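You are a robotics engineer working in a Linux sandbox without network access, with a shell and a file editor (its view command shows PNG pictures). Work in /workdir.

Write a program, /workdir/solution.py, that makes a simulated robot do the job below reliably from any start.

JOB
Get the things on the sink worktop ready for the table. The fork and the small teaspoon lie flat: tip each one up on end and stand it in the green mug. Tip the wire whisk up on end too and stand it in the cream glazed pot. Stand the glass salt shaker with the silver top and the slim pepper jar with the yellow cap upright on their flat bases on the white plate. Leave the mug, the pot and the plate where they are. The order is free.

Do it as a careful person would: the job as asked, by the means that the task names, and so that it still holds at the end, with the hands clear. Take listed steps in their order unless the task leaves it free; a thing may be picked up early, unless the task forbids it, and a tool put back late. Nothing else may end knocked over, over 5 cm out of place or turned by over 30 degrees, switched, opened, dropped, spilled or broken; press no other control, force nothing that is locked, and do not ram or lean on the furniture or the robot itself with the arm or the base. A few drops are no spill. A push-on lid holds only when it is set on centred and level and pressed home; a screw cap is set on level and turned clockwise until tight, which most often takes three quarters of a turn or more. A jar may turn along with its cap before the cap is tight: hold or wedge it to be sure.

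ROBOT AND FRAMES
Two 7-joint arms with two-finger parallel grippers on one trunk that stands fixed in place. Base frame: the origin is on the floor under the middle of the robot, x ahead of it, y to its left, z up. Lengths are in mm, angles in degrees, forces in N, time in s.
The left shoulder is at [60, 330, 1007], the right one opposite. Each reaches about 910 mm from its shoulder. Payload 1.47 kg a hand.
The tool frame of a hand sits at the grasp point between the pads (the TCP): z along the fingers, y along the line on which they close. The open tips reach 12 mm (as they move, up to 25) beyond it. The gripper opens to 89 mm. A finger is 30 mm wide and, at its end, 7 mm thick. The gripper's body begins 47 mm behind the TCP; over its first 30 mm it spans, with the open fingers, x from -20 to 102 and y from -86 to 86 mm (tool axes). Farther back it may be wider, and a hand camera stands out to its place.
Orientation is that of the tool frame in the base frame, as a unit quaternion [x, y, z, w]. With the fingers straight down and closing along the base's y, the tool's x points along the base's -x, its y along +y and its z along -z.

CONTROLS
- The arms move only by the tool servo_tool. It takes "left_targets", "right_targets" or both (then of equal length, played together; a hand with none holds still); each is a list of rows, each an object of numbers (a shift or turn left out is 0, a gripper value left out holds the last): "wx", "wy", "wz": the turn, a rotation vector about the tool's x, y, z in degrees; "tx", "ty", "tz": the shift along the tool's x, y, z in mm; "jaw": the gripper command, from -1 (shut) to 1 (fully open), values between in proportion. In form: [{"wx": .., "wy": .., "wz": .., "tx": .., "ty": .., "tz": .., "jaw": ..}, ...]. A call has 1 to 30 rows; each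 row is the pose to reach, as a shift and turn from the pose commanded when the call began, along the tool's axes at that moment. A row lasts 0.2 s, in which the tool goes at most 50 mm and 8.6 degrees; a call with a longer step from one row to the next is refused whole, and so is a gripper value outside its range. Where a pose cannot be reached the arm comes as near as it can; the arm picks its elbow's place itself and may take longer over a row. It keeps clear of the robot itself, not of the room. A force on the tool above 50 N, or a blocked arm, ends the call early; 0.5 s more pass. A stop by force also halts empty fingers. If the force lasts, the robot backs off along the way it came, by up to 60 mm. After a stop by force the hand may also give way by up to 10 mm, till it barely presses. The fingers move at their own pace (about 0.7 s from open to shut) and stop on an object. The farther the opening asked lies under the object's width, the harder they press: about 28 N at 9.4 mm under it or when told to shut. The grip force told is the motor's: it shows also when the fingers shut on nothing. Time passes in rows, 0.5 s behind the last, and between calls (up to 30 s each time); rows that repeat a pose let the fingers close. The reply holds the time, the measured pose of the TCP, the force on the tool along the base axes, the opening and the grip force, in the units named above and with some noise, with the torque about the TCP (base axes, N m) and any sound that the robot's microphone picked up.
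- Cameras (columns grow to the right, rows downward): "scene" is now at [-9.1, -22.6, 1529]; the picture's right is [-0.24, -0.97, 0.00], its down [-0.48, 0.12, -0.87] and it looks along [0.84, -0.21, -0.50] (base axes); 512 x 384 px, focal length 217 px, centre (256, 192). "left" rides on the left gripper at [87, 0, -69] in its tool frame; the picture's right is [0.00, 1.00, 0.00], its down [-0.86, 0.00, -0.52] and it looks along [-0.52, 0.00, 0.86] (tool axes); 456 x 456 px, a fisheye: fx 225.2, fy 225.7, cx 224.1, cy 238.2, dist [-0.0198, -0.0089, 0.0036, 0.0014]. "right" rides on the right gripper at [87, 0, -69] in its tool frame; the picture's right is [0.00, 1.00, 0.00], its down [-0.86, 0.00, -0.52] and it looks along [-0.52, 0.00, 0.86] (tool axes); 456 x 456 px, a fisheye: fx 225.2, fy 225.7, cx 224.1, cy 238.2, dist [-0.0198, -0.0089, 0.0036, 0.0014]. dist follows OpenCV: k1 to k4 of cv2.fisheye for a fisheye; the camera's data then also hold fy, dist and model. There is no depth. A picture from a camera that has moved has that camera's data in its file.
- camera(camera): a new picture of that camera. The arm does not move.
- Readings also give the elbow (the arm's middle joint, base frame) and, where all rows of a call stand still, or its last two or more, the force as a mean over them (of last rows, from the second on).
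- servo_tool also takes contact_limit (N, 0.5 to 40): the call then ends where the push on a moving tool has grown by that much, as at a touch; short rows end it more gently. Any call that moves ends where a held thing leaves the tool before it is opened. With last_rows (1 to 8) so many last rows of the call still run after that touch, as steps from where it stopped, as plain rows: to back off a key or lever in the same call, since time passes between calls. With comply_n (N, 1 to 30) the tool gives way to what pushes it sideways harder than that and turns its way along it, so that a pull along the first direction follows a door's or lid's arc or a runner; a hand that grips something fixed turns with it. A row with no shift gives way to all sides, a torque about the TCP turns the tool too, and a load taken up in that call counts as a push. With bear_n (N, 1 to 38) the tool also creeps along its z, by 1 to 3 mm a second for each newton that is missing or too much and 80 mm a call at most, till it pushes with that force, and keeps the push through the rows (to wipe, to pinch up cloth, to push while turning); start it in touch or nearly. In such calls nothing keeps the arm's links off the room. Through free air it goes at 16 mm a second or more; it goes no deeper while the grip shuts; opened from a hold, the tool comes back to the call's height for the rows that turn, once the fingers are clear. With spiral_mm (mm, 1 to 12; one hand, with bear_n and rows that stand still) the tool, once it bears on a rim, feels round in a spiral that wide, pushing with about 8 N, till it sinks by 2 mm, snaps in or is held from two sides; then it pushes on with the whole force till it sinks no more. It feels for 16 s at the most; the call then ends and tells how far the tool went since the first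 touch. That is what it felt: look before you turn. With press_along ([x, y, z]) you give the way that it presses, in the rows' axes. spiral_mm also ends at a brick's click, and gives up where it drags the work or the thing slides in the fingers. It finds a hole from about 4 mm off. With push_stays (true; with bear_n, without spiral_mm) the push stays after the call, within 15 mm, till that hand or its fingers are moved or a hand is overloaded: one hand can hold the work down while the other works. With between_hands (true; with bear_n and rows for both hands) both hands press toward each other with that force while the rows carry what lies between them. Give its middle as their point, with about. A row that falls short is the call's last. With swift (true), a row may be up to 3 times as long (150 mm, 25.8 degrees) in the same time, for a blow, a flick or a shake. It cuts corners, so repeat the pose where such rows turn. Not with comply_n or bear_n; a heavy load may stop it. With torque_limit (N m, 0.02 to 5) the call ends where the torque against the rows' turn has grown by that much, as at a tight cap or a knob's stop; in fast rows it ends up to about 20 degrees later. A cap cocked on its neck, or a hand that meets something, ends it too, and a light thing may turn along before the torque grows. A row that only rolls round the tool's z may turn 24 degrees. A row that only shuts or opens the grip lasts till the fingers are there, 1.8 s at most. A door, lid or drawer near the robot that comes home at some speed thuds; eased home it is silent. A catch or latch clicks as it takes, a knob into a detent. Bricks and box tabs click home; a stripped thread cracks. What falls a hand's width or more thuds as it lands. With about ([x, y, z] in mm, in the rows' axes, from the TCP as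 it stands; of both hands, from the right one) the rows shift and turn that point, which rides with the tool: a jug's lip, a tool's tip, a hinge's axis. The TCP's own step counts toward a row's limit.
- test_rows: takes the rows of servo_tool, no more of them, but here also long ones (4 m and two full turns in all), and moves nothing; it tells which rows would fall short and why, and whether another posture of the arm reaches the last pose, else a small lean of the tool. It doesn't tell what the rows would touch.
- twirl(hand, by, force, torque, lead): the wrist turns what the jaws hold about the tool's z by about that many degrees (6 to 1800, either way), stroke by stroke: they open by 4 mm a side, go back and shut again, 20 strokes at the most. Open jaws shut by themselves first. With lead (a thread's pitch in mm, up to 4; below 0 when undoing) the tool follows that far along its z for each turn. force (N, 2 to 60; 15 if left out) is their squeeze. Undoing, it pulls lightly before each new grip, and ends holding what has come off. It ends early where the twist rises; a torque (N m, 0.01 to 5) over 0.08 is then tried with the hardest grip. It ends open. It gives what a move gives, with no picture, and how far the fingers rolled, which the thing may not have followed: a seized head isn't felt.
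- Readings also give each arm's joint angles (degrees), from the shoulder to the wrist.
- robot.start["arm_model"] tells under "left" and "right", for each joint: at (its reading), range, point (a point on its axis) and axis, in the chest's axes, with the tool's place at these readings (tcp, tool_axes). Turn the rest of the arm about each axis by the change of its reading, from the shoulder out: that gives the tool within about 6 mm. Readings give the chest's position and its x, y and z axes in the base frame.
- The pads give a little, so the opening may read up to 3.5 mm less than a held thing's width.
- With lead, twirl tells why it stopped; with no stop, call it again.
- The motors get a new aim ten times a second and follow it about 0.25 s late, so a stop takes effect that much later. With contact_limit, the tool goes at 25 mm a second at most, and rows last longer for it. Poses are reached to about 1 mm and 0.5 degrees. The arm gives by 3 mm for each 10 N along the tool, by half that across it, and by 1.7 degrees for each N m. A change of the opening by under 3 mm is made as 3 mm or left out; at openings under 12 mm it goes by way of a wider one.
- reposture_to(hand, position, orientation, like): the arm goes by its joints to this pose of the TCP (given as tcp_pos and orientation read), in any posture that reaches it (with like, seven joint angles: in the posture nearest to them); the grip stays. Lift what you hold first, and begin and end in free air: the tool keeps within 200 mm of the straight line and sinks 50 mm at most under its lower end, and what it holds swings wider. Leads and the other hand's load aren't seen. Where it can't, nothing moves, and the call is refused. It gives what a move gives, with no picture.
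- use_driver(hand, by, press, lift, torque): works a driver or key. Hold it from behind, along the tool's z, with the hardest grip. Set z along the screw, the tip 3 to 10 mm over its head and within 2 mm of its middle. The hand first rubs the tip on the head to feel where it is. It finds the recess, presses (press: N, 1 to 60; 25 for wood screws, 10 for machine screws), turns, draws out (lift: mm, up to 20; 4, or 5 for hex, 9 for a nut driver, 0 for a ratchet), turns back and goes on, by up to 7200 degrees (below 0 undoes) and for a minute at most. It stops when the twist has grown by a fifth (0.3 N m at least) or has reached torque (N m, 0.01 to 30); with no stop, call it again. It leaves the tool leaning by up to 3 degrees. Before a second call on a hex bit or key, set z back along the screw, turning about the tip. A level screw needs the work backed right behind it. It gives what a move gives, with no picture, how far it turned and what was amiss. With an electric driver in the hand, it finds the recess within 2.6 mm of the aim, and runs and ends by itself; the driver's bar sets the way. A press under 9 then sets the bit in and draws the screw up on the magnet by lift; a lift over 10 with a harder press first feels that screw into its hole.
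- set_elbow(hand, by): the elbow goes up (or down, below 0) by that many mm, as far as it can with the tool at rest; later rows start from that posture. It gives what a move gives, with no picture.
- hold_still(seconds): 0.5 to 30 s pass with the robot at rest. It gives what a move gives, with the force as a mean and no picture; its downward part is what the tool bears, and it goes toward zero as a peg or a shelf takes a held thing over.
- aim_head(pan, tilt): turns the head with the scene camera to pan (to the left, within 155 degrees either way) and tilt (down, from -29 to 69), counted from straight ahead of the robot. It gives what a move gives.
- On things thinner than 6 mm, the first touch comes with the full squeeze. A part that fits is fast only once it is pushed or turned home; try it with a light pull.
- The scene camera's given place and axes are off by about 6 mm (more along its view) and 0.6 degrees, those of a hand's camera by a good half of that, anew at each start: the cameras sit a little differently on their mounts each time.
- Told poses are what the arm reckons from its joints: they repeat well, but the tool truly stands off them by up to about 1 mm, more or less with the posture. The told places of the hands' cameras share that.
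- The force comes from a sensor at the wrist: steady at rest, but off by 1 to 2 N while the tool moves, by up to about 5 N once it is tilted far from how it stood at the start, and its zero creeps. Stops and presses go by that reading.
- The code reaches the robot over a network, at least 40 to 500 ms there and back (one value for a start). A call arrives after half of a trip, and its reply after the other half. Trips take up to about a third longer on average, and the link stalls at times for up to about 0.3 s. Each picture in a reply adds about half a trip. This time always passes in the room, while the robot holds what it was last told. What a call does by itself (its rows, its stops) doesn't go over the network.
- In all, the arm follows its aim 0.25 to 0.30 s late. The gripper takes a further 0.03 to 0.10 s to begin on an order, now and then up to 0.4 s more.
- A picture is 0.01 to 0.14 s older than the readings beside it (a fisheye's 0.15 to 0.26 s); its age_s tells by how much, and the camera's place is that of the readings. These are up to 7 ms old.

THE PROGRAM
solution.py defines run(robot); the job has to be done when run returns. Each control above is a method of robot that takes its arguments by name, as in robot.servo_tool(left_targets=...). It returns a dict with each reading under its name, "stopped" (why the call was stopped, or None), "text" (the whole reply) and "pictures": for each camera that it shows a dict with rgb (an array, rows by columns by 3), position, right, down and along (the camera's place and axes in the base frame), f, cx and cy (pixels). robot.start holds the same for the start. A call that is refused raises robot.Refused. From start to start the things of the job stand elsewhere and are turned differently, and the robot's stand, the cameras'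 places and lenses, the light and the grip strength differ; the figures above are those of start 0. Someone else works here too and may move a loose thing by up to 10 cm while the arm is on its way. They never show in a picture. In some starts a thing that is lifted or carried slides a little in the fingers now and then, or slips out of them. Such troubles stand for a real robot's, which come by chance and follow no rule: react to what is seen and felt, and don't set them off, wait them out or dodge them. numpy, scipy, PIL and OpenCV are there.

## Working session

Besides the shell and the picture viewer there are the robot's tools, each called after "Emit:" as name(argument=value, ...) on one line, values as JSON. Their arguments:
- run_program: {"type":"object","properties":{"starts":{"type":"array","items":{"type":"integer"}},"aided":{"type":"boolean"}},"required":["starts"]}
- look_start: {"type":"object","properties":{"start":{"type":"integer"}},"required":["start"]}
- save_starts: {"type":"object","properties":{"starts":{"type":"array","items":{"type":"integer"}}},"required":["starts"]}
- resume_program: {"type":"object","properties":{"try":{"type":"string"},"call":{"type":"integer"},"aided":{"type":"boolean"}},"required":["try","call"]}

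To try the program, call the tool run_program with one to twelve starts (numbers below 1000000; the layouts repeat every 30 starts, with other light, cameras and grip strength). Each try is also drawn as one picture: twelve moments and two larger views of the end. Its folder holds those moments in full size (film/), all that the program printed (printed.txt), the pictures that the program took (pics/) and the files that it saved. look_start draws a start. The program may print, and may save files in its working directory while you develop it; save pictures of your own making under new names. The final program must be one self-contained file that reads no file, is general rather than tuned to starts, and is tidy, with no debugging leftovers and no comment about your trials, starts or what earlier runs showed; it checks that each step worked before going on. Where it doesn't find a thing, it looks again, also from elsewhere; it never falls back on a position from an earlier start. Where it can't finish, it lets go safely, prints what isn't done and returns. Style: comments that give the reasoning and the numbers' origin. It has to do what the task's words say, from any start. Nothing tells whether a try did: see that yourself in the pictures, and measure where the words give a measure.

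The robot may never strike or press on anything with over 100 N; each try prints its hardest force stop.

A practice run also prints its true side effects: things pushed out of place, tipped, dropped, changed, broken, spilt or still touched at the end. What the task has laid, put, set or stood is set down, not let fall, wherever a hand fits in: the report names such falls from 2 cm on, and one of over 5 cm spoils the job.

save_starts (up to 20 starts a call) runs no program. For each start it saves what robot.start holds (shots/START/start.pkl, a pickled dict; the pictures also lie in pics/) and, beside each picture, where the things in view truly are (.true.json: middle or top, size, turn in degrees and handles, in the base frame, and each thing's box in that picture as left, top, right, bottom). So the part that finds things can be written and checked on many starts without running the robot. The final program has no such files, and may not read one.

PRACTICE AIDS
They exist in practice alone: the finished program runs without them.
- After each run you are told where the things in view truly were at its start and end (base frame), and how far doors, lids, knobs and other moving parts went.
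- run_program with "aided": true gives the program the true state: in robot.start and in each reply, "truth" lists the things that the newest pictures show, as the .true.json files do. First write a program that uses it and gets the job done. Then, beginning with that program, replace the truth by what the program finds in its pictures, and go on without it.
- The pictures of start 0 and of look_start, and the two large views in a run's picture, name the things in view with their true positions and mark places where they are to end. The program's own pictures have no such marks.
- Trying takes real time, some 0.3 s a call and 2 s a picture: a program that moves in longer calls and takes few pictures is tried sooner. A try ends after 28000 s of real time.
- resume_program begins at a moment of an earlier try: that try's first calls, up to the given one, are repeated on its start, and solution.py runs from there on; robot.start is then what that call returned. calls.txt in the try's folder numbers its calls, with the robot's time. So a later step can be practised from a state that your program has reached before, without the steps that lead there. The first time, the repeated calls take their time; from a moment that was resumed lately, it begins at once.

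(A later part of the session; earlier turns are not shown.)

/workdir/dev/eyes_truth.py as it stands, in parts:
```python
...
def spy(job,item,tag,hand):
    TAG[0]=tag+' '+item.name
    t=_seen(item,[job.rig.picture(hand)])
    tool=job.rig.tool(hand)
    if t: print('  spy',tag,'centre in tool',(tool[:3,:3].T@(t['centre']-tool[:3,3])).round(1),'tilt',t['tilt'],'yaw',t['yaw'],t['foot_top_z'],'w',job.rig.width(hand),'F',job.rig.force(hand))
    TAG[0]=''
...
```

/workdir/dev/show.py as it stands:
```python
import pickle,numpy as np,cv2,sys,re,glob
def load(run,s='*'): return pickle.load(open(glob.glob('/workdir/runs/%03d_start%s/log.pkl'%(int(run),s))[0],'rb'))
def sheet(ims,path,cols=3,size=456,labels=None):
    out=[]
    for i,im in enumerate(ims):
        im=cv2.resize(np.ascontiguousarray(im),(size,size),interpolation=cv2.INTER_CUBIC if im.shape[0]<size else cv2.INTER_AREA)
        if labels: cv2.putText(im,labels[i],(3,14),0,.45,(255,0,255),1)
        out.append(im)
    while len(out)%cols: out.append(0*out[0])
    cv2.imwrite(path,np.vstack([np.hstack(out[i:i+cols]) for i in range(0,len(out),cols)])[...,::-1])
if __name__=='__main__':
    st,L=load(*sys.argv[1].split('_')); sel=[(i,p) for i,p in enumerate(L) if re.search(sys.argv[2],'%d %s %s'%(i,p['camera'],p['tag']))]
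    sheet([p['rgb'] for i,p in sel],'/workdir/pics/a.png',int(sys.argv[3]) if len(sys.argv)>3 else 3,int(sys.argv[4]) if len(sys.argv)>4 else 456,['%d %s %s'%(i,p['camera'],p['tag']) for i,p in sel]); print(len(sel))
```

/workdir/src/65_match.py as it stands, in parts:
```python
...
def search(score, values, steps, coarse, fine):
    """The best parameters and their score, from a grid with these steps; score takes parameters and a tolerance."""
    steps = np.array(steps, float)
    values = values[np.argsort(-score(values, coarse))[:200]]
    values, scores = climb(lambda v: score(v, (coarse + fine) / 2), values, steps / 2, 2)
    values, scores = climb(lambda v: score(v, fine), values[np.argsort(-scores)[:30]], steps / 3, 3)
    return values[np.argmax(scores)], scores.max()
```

View /workdir/start0/pics/000_scene.png

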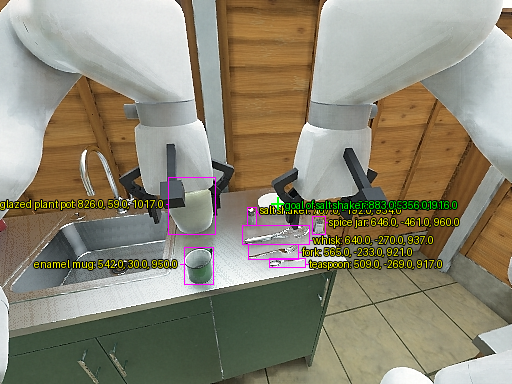

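View /workdir/pics/a.png

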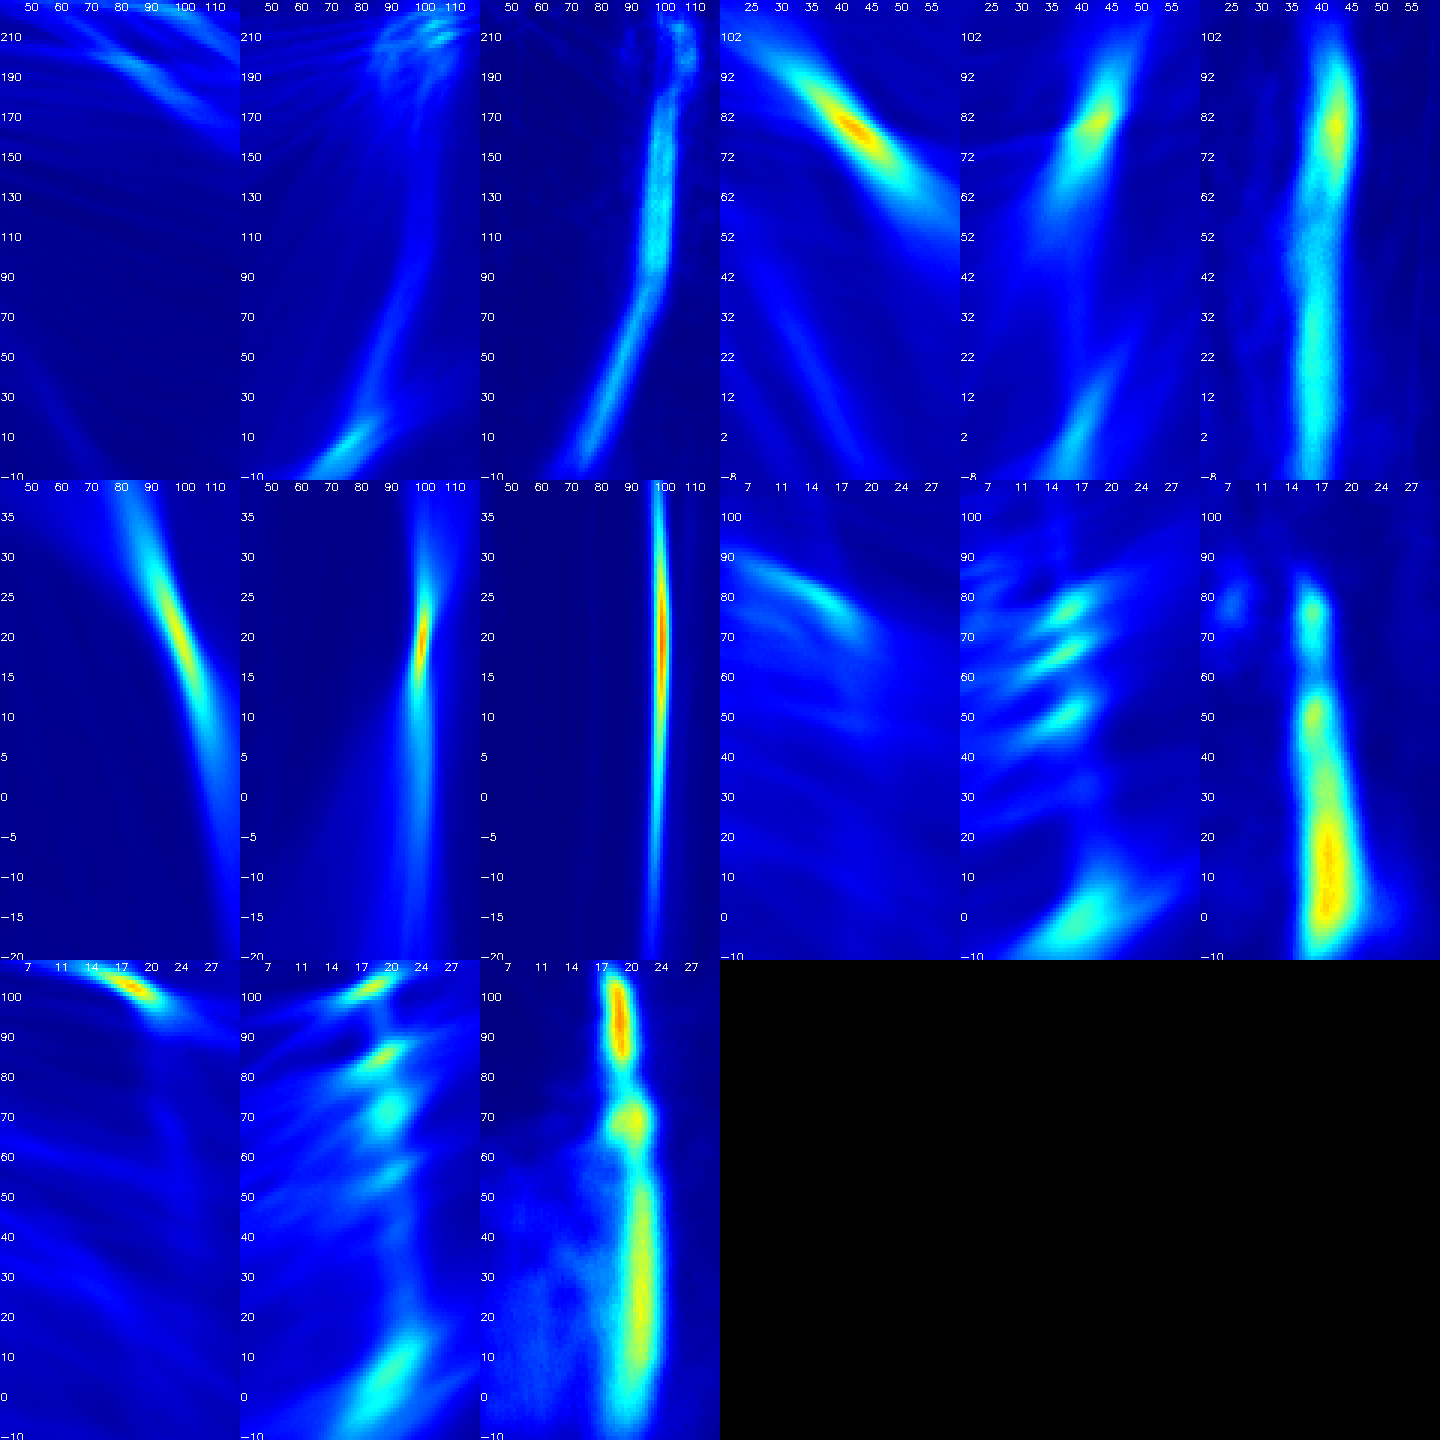

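```bash
cd /workdir/runs; for r in 017* 018*; do echo "#### $r"; grep -E "^==|spy (before|shut|above|stopped)|LOST|SETBACK|lowered|carried" $r/printed.txt | sed -e 's/centre in tool//' -e 's/ up .*//' | cut -c1-130; done | head -220
```

```text
#### 017_start4
== teaspoon left  t 50.4 at [384.  77. 910.]
  spy before  [-37.4  -0.5  17.7] tilt 0 yaw -83.0 [910.0, 924.0] w 34.0 F [-0.1  0.2  2.6]
  spy shut  [-37.2  -0.5  18.1] tilt 1 yaw -84.0 [910.0, 924.0] w 8.9 F [-1.2  0.   4. ]
  carried None 8.1 s; w 8.9 max rise 160.0
  spy above  [-37.2   1.   18.5] tilt 71 yaw 179.0 [1003.0, 1140.0] w 8.9 F [ 0.3  0.1 -0.4]
  lowered stopped in row 4 (left hand): the held thing left the tool; the commanded pose is now the measured one [-0.4  0.2 32.3] 
  LOST at [ 888.    70.5 1010.1] rise 100.10161955805665
SETBACK the teaspoon slipped out
SETBACK no way to move the teaspoon
== fork left  t 125.7 at [515.  94. 910.]
  spy before  [-29.5  -0.1  13.3] tilt 0 yaw -76.0 [910.0, 932.0] w 35.6 F [-0.1  0.2  2.1]
  spy shut  [-30.    0.   13.9] tilt 0 yaw -76.0 [910.0, 932.0] w 9.6 F [0.1 0.1 3.2]
  carried None 6.4 s; w 9.6 max rise 176.0
  spy above  [-29.6   0.   14. ] tilt 77 yaw -165.0 [1003.0, 1198.0] w 9.6 F [ 0.3 -0.3 -1.2]
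  lowered stopped in row 4 (left hand): the force on the tool changed by as much as was asked; the commanded pose now lies on the 
== whisk right  t 177.1 at [540. -78. 910.]
  spy before  [-118.2   -0.8    2.8] tilt 0 yaw 180.0 [910.0, 963.0] w 47.2 F [-0.4  0.   0.2]
  spy shut  [-118.1    0.3    2.5] tilt 0 yaw 179.0 [910.0, 963.0] w 20.8 F [-0.2 -0.1 -0.1]
  carried None 9.1 s; w 20.8 max rise 450.0
  spy above  [-118.3    0.4    3.2] tilt 104 yaw 52.0 [1131.0, 1426.0] w 20.8 F [-3.4  3.1  5.1]
  lowered None [ 0.3 -1.7  0.7] [-4.1  3.1  6.5]
== salt shaker right  t 248.2 at [ 405.  -217.   954.9]
  spy before  [ 4.  -0.1 21.1] tilt 0 yaw -49.0 [910.0, 998.0] w 61.7 F [-1.6 -0.3  0.1]
  spy shut  [ 4.3 -1.2 21.4] tilt 0 yaw -49.0 [910.0, 998.0] w 37.6 F [-1.6 -0.4  0.3]
  carried None 3.9 s; w 37.6 max rise 20.0
  spy above  [ 4.7 -0.4 20.7] tilt 0 yaw -59.0 [958.0, 1046.0] w 37.6 F [-1.7 -0.3 -1.2]
  lowered stopped in row 9 (right hand): the force on the tool changed by as much as was asked; the commanded pose now lies on the
== pepper jar left  t 291.9 at [ 399.5 -373.   961. ]
  spy before  [ 8.  -0.2 20.4] tilt 0 yaw 97.0 [910.0, 1010.0] w 68.6 F [0.2 0.  0.1]
  spy shut  [ 8.3 -0.  20.5] tilt 0 yaw 97.0 [910.0, 1010.0] w 42.2 F [ 0.3  0.1 -0.1]
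  carried None 3.6 s; w 42.2 max rise 20.0
  spy above  [ 8.  -0.5 20.3] tilt 1 yaw 102.0 [957.0, 1057.0] w 42.2 F [ 0.   0.2 -1.9]
  lowered stopped in row 9 (left hand): the force on the tool changed by as much as was asked; the commanded pose now lies on the 
SETBACK no way to move the teaspoon
#### 018_start103
== teaspoon left  t 48.5 at [531. 144. 910.]
  spy before  [-38.4  -0.5  17.7] tilt 0 yaw -166.0 [910.0, 924.0] w 33.6 F [0.1 0.1 1.4]
  carried stopped in row 13 (left hand): the held thing left the tool; the commanded pose is now the measured one 3.4 s; w 0.0 max
  spy stopped  [-107.2   16.7   69.9] tilt 155 yaw -108.0 [895.0, 935.0] w 0.0 F [ 1.   2.4 -1.6]
  LOST at [800.4 109.  996.5] rise 86.50537893363662
SETBACK the teaspoon slipped out
SETBACK the teaspoon is not to be seen
== fork left  t 107.0 at [619.  85. 910.]
  spy before  [-30.3   0.6  13.4] tilt 0 yaw -180.0 [910.0, 932.0] w 35.6 F [0.1 0.6 1.8]
  carried None 4.3 s; w 9.6 max rise 176.0
  spy above  [-30.5   0.1  14.4] tilt 77 yaw 166.0 [1001.0, 1196.0] w 9.6 F [ 2.9  3.3 -2.3]
  lowered None [-0.2 -0.1  0.1] [ 3.1  3.8 -1. ]
== whisk left relay t 156.3 at [619.  18. 910.]
  spy before  [41.9 -0.3 -4.8] tilt 0 yaw 178.0 [910.0, 963.0] w 46.8 F [ 0.3  0.9 -0.3]
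  carried None 3.2 s; w 20.0 max rise 0.0
  spy above  [42.2 -1.5 -4.7] tilt 1 yaw -121.0 [922.0, 976.0] w 20.0 F [-0.6  0.6 -1.2]
  lowered stopped in row 8 (left hand): the force on the tool changed by as much as was asked; the commanded pose now lies on the 
== whisk right  t 192.5 at [481. -95. 910.]
  spy before  [-106.8    0.2   26.4] tilt 0 yaw -121.0 [910.0, 963.0] w 47.2 F [-0.4  0.1 -0.4]
  carried None 7.4 s; w 20.8 max rise 437.0
  spy above  [-106.6    1.1   27.3] tilt 114 yaw 16.0 [1134.0, 1420.0] w 20.8 F [ 2.3 -1.2 -0.6]
  lowered None [-0.8  0.5  1. ] [ 1.7 -1.5  0.5]
== salt shaker right  t 258.3 at [402.  -64.  954.9]
  spy shut  [ 0.5  0.6 22.4] tilt 0 yaw 46.0 [910.0, 998.0] w 37.6 F [ 0.1  0.2 -0.2]
  carried None 4.4 s; w 37.6 max rise 20.0
  spy above  [ 0.3 -0.1 22.3] tilt 1 yaw 26.0 [956.0, 1045.0] w 37.6 F [-0.1  0.1 -1.6]
  lowered stopped in row 8 (right hand): the force on the tool changed by as much as was asked; the commanded pose now lies on the
== pepper jar right  t 303.1 at [ 446.5 -310.   961. ]
  spy shut  [-0.   0.1 22.4] tilt 0 yaw -77.0 [910.0, 1010.0] w 42.0 F [-0.2  0.5 -0.2]
  carried None 3.8 s; w 42.0 max rise 20.0
  spy above  [-0.4  0.3 23.8] tilt 0 yaw -68.0 [957.0, 1057.0] w 42.0 F [-0.1  0.2 -1.4]
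  lowered stopped in row 8 (right hand): the force on the tool changed by as much as was asked; the commanded pose now lies on the
SETBACK the teaspoon is not to be seen
#### 018_start108
== teaspoon left  t 43.3 at [645. 140. 910.]
  spy before  [-32.2   0.4  17.9] tilt 0 yaw -16.0 [910.0, 924.0] w 34.3 F [0.3 0.2 2.3]
  carried None 8.0 s; w 8.9 max rise 154.0
  spy above  [-32.7   1.5  18.4] tilt 74 yaw 119.0 [1000.0, 1140.0] w 8.9 F [0.  0.7 1.3]
  lowered None [-0.6 -1.1 -0.3] [0.1 0.6 1.7]
== fork left  t 101.5 at [490.  46. 910.]
  spy before  [-30.2  -0.3  13.8] tilt 0 yaw -180.0 [910.0, 932.0] w 36.0 F [ 0.  -0.2  2.3]
  carried None 4.9 s; w 9.6 max rise 177.0
  spy above  [-31.6  -1.1  14.2] tilt 87 yaw 84.0 [1005.0, 1199.0] w 9.6 F [0.  0.7 0.7]
  lowered stopped in row 5 (left hand): the force on the tool changed by as much as was asked; the commanded pose now lies on the 
== whisk right  t 157.6 at [440. -11. 910.]
  spy before  [-108.    -0.5   26.8] tilt 0 yaw 179.0 [910.0, 963.0] w 46.3 F [-0.3 -0.4  0.3]
  carried None 6.8 s; w 20.9 max rise 430.0
  spy above  [-107.     0.4   27.5] tilt 94 yaw -63.0 [1132.0, 1426.0] w 20.9 F [ 0.1 -0.6 -1.1]
  lowered None [-0.5  0.8  1.5] [-0.1  0.   0.7]
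== salt shaker right  t 217.7 at [ 383.  -292.   954.9]
  spy shut  [-0.1 -0.5 22.5] tilt 0 yaw 10.0 [910.0, 998.0] w 37.2 F [-0.1 -0.5 -0.1]
  carried None 3.5 s; w 36.7 max rise 20.0
  spy above  [-0.6 -0.9 23.7] tilt 0 yaw 35.0 [955.0, 1044.0] w 36.7 F [-0.2  0.2 -0.6]
  lowered stopped in row 8 (right hand): the force on the tool changed by as much as was asked; the commanded pose now lies on the
== pepper jar right  t 259.9 at [359.5 -94.  961. ]
  spy shut  [ 0.1 -0.5 22.5] tilt 0 yaw -174.0 [910.0, 1010.0] w 42.7 F [-0.1  0.   0.2]
  carried None 3.3 s; w 38.4 max rise 20.0
  spy above  [-21.1  -1.   51.5] tilt 8 yaw 156.0 [926.0, 1032.0] w 38.4 F [-0.5  0.4 -0.8]
  lowered stopped in row 2 (right hand): the force on the tool changed by as much as was asked; the commanded pose now lies on the
#### 018_start116
== teaspoon left relay t 49.0 at [729.  57. 910.]
  spy before  [-7.4  0.6 27.4] tilt 0 yaw -180.0 [910.0, 924.0] w 34.4 F [ 0.7 -0.4  1.8]
  carried None 3.1 s; w 6.3 max rise 0.0
  spy above  [-6.1 -0.5 25.9] tilt 1 yaw 180.0 [924.0, 940.0] w 6.3 F [ 0.4 -0.3 -0.1]
  lowered stopped in row 8 (left hand): the force on the tool changed by as much as was asked; the commanded pose now lies on the 
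== teaspoon left  t 101.7 at [588.  69. 910.]
  spy before  [-32.   -0.7  17.6] tilt 0 yaw 180.0 [910.0, 924.0] w 34.0 F [0.3 0.  2.1]
  carried None 4.2 s; w 8.8 max rise 154.0
  spy above  [-33.9   0.2  18.7] tilt 74 yaw -167.0 [997.0, 1138.0] w 8.8 F [ 0.5  0.  -0.1]
  lowered None [ 0.3 -0.1 -0.1] [ 1.7 -0.2  1.6]
== fork left  t 157.9 at [446.  97. 910.]
  spy before  [-29.9   0.6  13.6] tilt 0 yaw -161.0 [910.0, 932.0] w 35.7 F [ 0.7 -0.2  2.4]
  carried None 5.3 s; w 9.7 max rise 187.0
  spy above  [-30.5  -0.6  14.9] tilt 80 yaw -152.0 [1012.0, 1209.0] w 9.7 F [ 0.6 -0.3  0.3]
  lowered None [-0.5 -0.4 -1.3] [ 0.9 -0.4 -0.1]
== whisk right  t 214.7 at [544. -69. 910.]
  spy before  [-118.    -0.4    0.2] tilt 0 yaw 170.0 [910.0, 963.0] w 46.8 F [0.3 0.6 0.6]
  carried None 8.4 s; w 20.8 max rise 441.0
  spy above  [-121.3    3.5    0.6] tilt 103 yaw -51.0 [1129.0, 1425.0] w 20.8 F [ 3.   1.2 -3. ]
  lowered stopped in row 12 (right hand): the force on the tool changed by as much as was asked; the commanded pose now lies on th
== salt shaker right  t 284.1 at [ 424.  -199.   954.9]
  spy shut  [ 7.9 -0.4 19.6] tilt 0 yaw -149.0 [910.0, 998.0] w 38.0 F [0.4 0.3 1.6]
  carried None 3.9 s; w 38.0 max rise 20.0
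  spy above  [ 6.6 -2.4 21.5] tilt 0 yaw -154.0 [957.0, 1045.0] w 38.0 F [0.4 0.7 0.9]
  lowered stopped in row 7 (right hand): the force on the tool changed by as much as was asked; the commanded pose now lies on the
== pepper jar right  t 329.0 at [ 412.5 -328.   961. ]
  spy shut  [ 4.1 -1.1 22.6] tilt 0 yaw -106.0 [910.0, 1010.0] w 41.6 F [0.2 0.7 1.4]
  carried None 3.2 s; w 41.6 max rise 20.0
  spy above  [ 3.5 -2.8 22.7] tilt 0 yaw -86.0 [957.0, 1057.0] w 41.6 F [ 0.4  0.6 -1.7]
  lowered stopped in row 8 (right hand): the force on the tool changed by as much as was asked; the commanded pose now lies on the
#### 018_start119
== teaspoon left  t 49.9 at [538. 130. 910.]
  spy before  [-38.5  -0.5  17.7] tilt 0 yaw -97.0 [910.0, 924.0] w 34.0 F [0.  0.4 2. ]
  carried None 4.3 s; w 8.7 max rise 160.0
  spy above  [-38.   -1.4  18.3] tilt 71 yaw -138.0 [1000.0, 1137.0] w 8.7 F [-1.1  2.1 -1.4]
  lowered None [-0.2  0.3  0.6] [-1.4  2.2 -1.5]
== fork left  t 111.4 at [418.  -2. 910.]
  spy before  [-45.5  -0.1  26.1] tilt 0 yaw 94.0 [910.0, 932.0] w 36.1 F [-0.1  0.4  1.4]
  carried None 4.6 s; w 10.8 max rise 194.0
  spy above  [-46.5   0.5  27.4] tilt 78 yaw 89.0 [1000.0, 1195.0] w 10.8 F [0.6 1.4 2.5]
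  lowered None [0.1 0.3 0.7] [0.6 1.2 4.4]
== whisk right  t 164.4 at [ 490. -145.  910.]
  spy before  [-107.6   -1.2   26.8] tilt 0 yaw -180.0 [910.0, 963.0] w 47.1 F [0.5 0.  0.1]
  carried None 5.8 s; w 20.7 max rise 432.0
  spy above  [-107.1    0.5   26.9] tilt 84 yaw -110.0 [1132.0, 1429.0] w 20.7 F [-3.3 -1.1  0.1]
  lowered None [-0.2  0.2  1.2] [-3.6 -1.5  0.8]
== salt shaker right  t 227.3 at [ 416.  -225.   954.9]
  spy shut  [ 7.1 -0.1 19.8] tilt 0 yaw -118.0 [910.0, 998.0] w 37.5 F [ 0.6 -0.9 -1.1]
  carried None 3.4 s; w 37.5 max rise 20.0
  spy above  [ 7.3  0.2 19.1] tilt 1 yaw -88.0 [957.0, 1045.0] w 37.5 F [ 0.  -0.4 -2.4]
  lowered stopped in row 8 (right hand): the force on the tool changed by as much as was asked; the commanded pose now lies on the
== pepper jar right  t 270.1 at [ 388.5 -395.   961. ]
  spy shut  [ 4.   0.4 22.8] tilt 0 yaw 18.0 [910.0, 1010.0] w 42.1 F [ 0.  -0.2 -0.4]
  carried None 3.1 s; w 42.1 max rise 20.0
  spy above  [ 4.7  0.8 23.8] tilt 0 yaw 47.0 [956.0, 1056.0] w 42.1 F [ 0.3  0.  -1.4]
  lowered stopped in row 7 (right hand): the force on the tool changed by as much as was asked; the commanded pose now lies on the
#### 018_start96
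== teaspoon right  t 30.9 at [510. -52. 910.]
  spy before  [-37.9  -0.8  17.8] tilt 0 yaw -90.0 [910.0, 924.0] w 34.0 F [-0.1  0.   2.1]
  carried None 4.3 s; w 8.8 max rise 160.0
  spy above  [-38.1   0.3  18. ] tilt 70 yaw -76.0 [999.0, 1135.0] w 8.8 F [-1.2 -1.2 -1.1]
  lowered None [-0.1  0.5 -0.3] [-0.9 -1.7 -0.9]
== fork right  t 91.0 at [565. -52. 910.]
  spy before  [-30.2  -0.4  13.6] tilt 0 yaw -90.0 [910.0, 932.0] w 35.6 F [ 0.  -0.1  1.8]
  carried None 4.5 s; w 10.0 max rise 187.0
  spy above  [-31.3  -0.7  15. ] tilt 78 yaw -75.0 [1012.0, 1207.0] w 10.0 F [-0.9 -1.6 -1.3]
  lowered stopped in row 6 (right hand): the force on the tool changed by as much as was asked; the commanded pose now lies on the
== whisk left  t 145.1 at [628. -48. 910.]
  spy before  [-107.2   -0.5   25.9] tilt 0 yaw -91.0 [910.0, 963.0] w 47.2 F [ 0.1 -0.7  0.2]
  carried None 7.5 s; w 20.8 max rise 438.0
  spy above  [-108.     1.3   26.9] tilt 111 yaw 6.0 [1129.0, 1423.0] w 20.8 F [ 2.4 -0.4  1.9]
  lowered None [-0.3 -0.   1.9] [ 1.4 -0.9  5.1]
== salt shaker left  t 215.1 at [ 563.  -197.   954.9]
  spy shut  [-9.1 -0.1 17.8] tilt 0 yaw 155.0 [910.0, 998.0] w 38.0 F [ 1.5 -1.1  1.2]
  carried None 4.5 s; w 38.0 max rise 20.0
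  spy above  [-9.3 -0.2 18.1] tilt 0 yaw -169.0 [955.0, 1044.0] w 38.0 F [ 1.4 -0.6  0.3]
  lowered stopped in row 8 (left hand): the force on the tool changed by as much as was asked; the commanded pose now lies on the 
== pepper jar right  t 264.0 at [ 865.5 -146.   961. ]
  spy shut  [10.1  0.3 18.3] tilt 0 yaw 48.0 [910.0, 1010.0] w 42.8 F [ 0.2  0.3 -0.3]
  carried None 3.1 s; w 42.8 max rise 20.0
  spy above  [10.   0.1 17.9] tilt 0 yaw 63.0 [957.0, 1058.0] w 42.8 F [ 1.   0.2 -1.6]
  lowered stopped in row 8 (right hand): the force on the tool changed by as much as was asked; the commanded pose now lies on the
#### 018_start97
== teaspoon right  t 39.2 at [415. 152. 910.]
  spy before  [-89.6   6.   17.8] tilt 0 yaw -30.0 [910.0, 924.0] w 33.6 F [0.  0.1 2.1]
SETBACK the fingers did not get the teaspoon
== teaspoon right  t 71.5 at [468. 128. 910.]
  spy before  [-38.   -0.7  18. ] tilt 0 yaw -30.0 [910.0, 924.0] w 33.1 F [-0.4 -0.2  1.8]
  carried stopped in row 8 (right hand): the held thing left the tool; the commanded pose is now the measured one 2.1 s; w 0.0 max
  spy stopped  [ 7.8 21.5 34. ] tilt 18 yaw 13.0 [906.0, 929.0] w 0.0 F [ 0.   0.1 -0.2]
  LOST at [569.7  91.4 926.4] rise 16.38742875138098
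SETBACK the teaspoon slipped out
== teaspoon left  t 105.9 at [550. 138. 910.]
  spy before  [-37.6   0.7  17.9] tilt 18 yaw 13.0 [906.0, 929.0] w 33.6 F [-0.9  0.1  2.5]
  carried None 7.5 s; w 3.1 max rise 160.0
  spy above  [-37.7   2.3  18.1] tilt 100 yaw 141.0 [999.0, 1139.0] w 3.1 F [-0.3 -0.2 -0.5]
  lowered None [-0.4  0.1  0.4] [-0.3  0.1 -0.2]
== fork left  t 170.4 at [446.  50. 910.]
  spy before  [-29.4   0.5  13.6] tilt 0 yaw 11.0 [910.0, 932.0] w 35.5 F [-1.   0.3  1.9]
  carried None 6.5 s; w 9.6 max rise 187.0
  spy above  [-30.3   0.4  14.5] tilt 77 yaw 122.0 [1014.0, 1209.0] w 9.6 F [-0.5 -0.5 -0.3]
  lowered None [ 0.1 -0.  -0.6] [-0.5  0.2  0. ]
== whisk right  t 220.4 at [540. -47. 910.]
  spy before  [-118.    -0.3    1.1] tilt 0 yaw -180.0 [910.0, 963.0] w 47.3 F [ 0.   0.1 -0.2]
  carried None 6.5 s; w 20.9 max rise 437.0
  spy above  [-119.7    1.4    2.2] tilt 95 yaw -62.0 [1129.0, 1424.0] w 20.9 F [ 1.4  1.4 -2.5]
  lowered stopped in row 12 (right hand): the force on the tool changed by as much as was asked; the commanded pose now lies on th
== salt shaker right  t 282.1 at [ 405.  -157.   954.9]
  spy shut  [ 0.7 -0.4 22.5] tilt 0 yaw -40.0 [910.0, 998.0] w 37.7 F [ 0.3  0.5 -0.1]
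  carried None 3.8 s; w 37.7 max rise 20.0
  spy above  [ 0.1 -0.  22.8] tilt 1 yaw -66.0 [958.0, 1046.0] w 37.7 F [ 0.1  0.3 -1.2]
  lowered stopped in row 8 (right hand): the force on the tool changed by as much as was asked; the commanded pose now lies on the
== pepper jar right  t 325.2 at [ 456.5 -405.   961. ]
  spy shut  [ 5.2  0.2 21.1] tilt 0 yaw -79.0 [910.0, 1010.0] w 42.7 F [0.8 0.1 0. ]
  carried None 2.9 s; w 40.3 max rise 20.0
  spy above  [-0.3 -5.3 53.3] tilt 8 yaw -44.0 [928.0, 1035.0] w 40.3 F [-0.3 -0.5  2.1]
  lowered stopped in row 2 (right hand): the force on the tool changed by as much as was asked; the commanded pose now lies on the
SETBACK not placed
SETBACK the pepper jar is not to be seen
SETBACK the pepper jar is not to be seen
```

```bash
cd /workdir/dev; cat > sh2.py <<'E'
import pickle,glob,re,sys
from show import sheet
ims=[];lab=[]
for r in sorted(glob.glob('/workdir/runs/*/log.pkl')):
    if not re.search(sys.argv[1],r): continue
    st,L=pickle.load(open(r,'rb'))
    for i,p in enumerate(L):
        if re.search(sys.argv[2],'%d %s %s'%(i,p['camera'],p['tag'])): ims.append(p['rgb']); lab.append('%s %d %s %s'%(r.split('start')[-1][:-8],i,p['camera'][0],p['tag']))
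c=int(sys.argv[3]) if len(sys.argv)>3 else 6
sheet(ims,'/workdir/pics/a.png',c,min(456,1920//c),lab); print(len(ims))
E
python3 sh2.py '018_start(96|97|103|108|116)' 'above' 6
```

```text
26
```

View /workdir/pics/a.png

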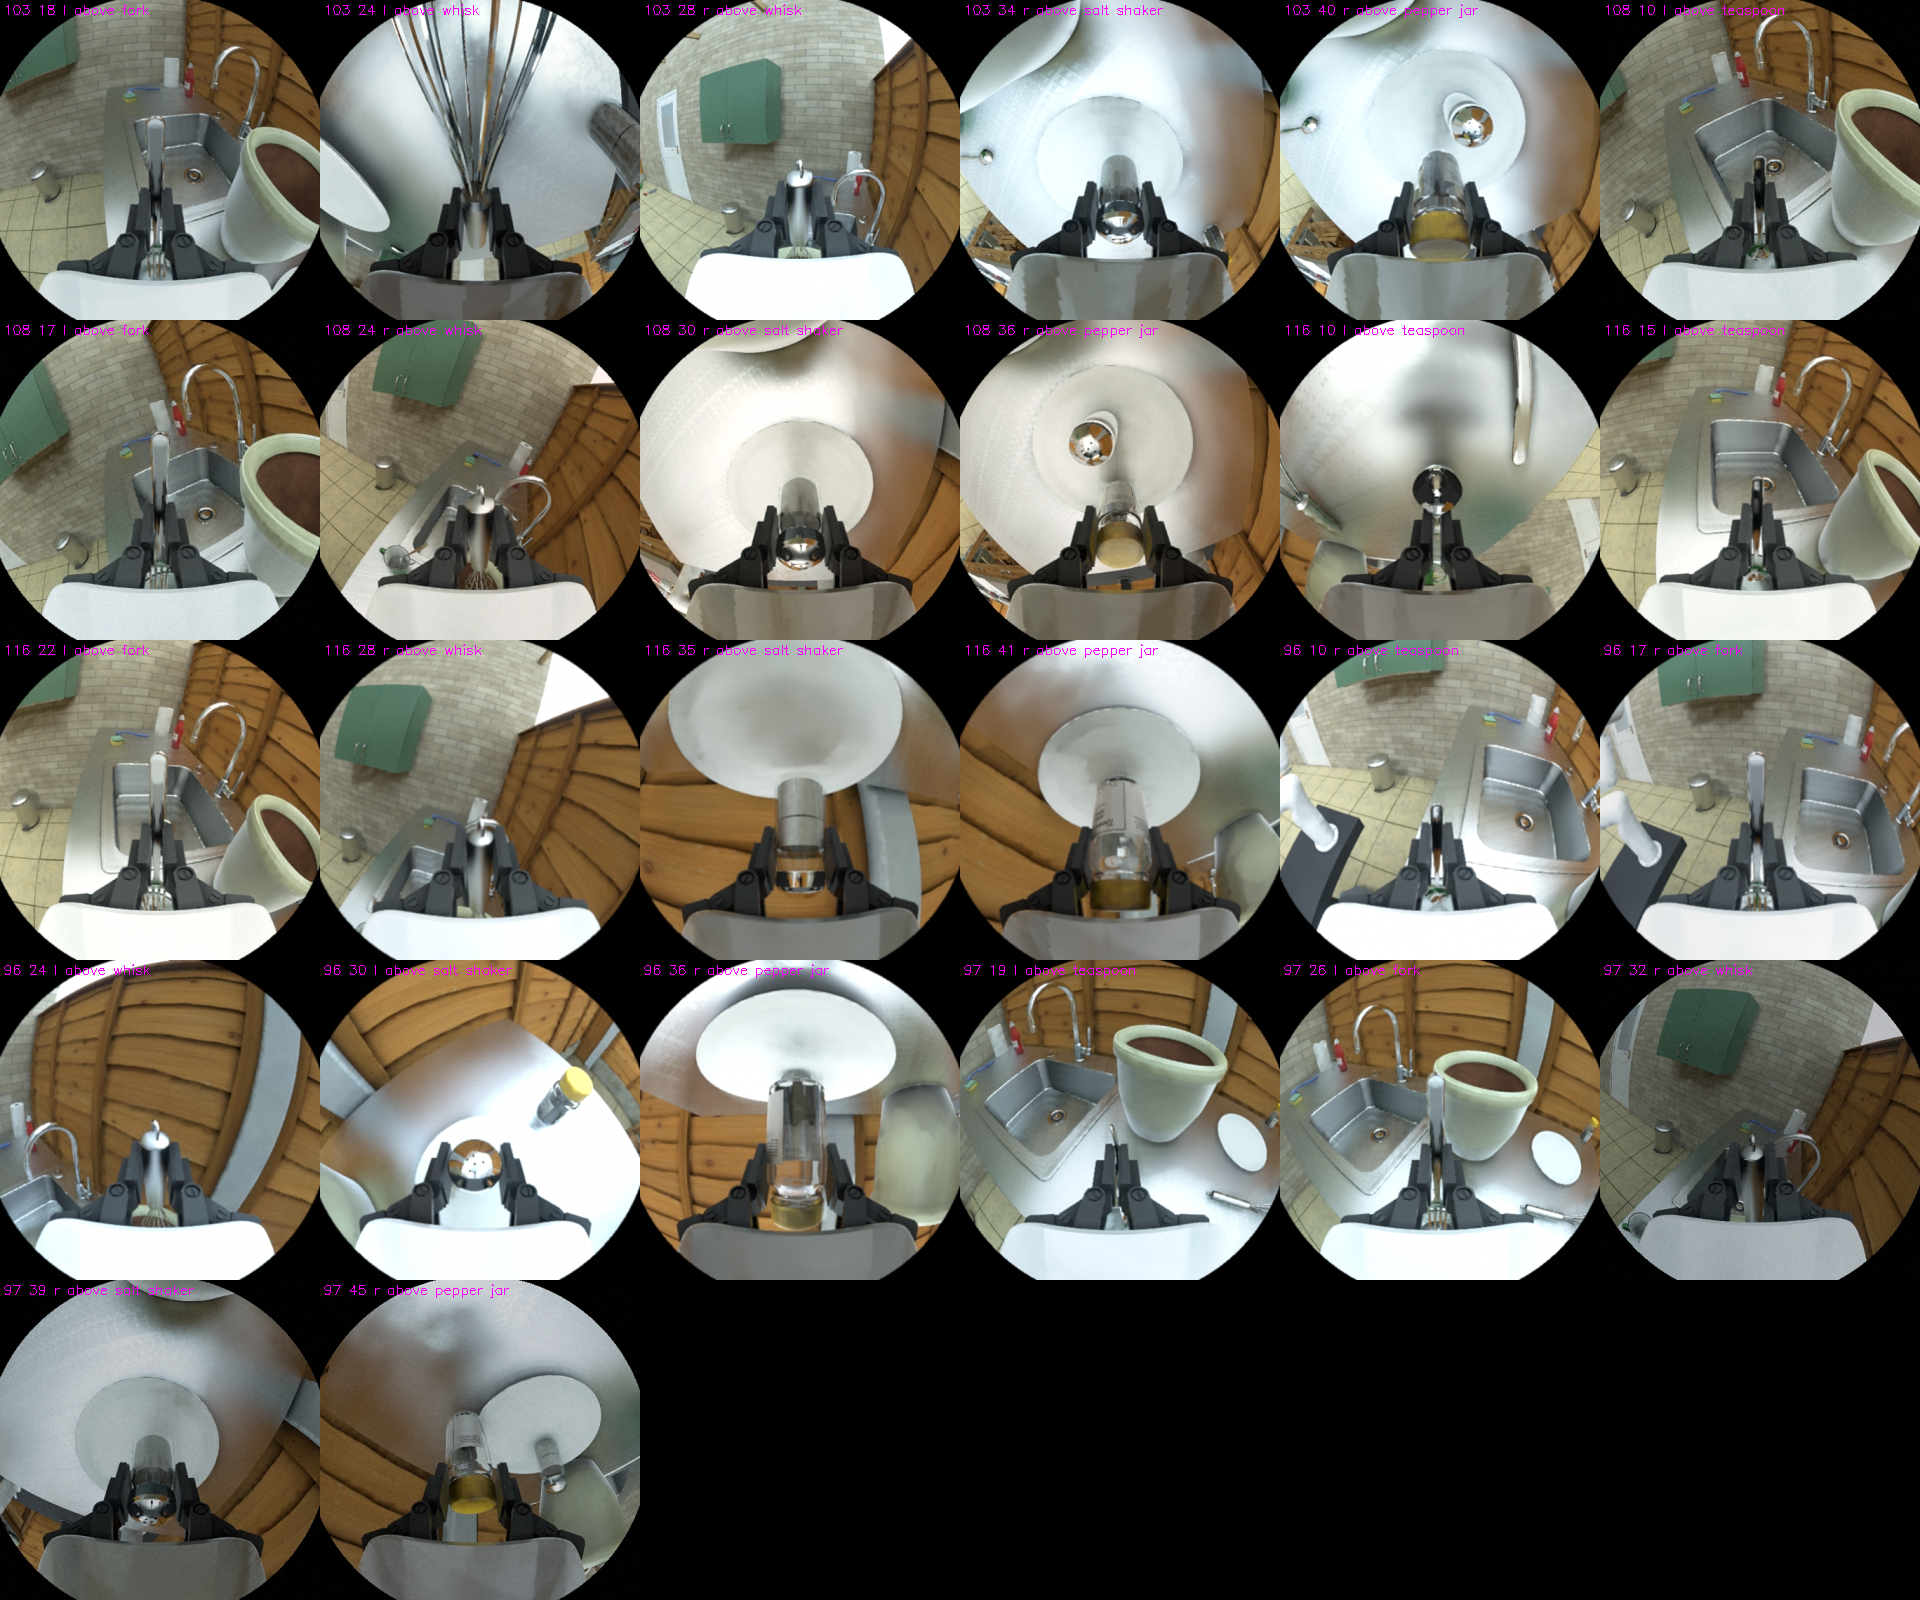

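```bash
cd /workdir; ls runs/018_start103; cat runs/018_start103/*.txt | grep -iE "fall|fell|drop|side eff" | head; cd dev; python3 sh2.py '018_start(96|103|116|119)' 'scene' 4; cp ../pics/a.png ../pics/b.png; python3 sh2.py '018_start(96|97|103|108|116|119)' 'survey|parked' 6
```

```text
calls.txt
film
film.png
log.pkl
pics
printed.txt
solution.py
4
36
```

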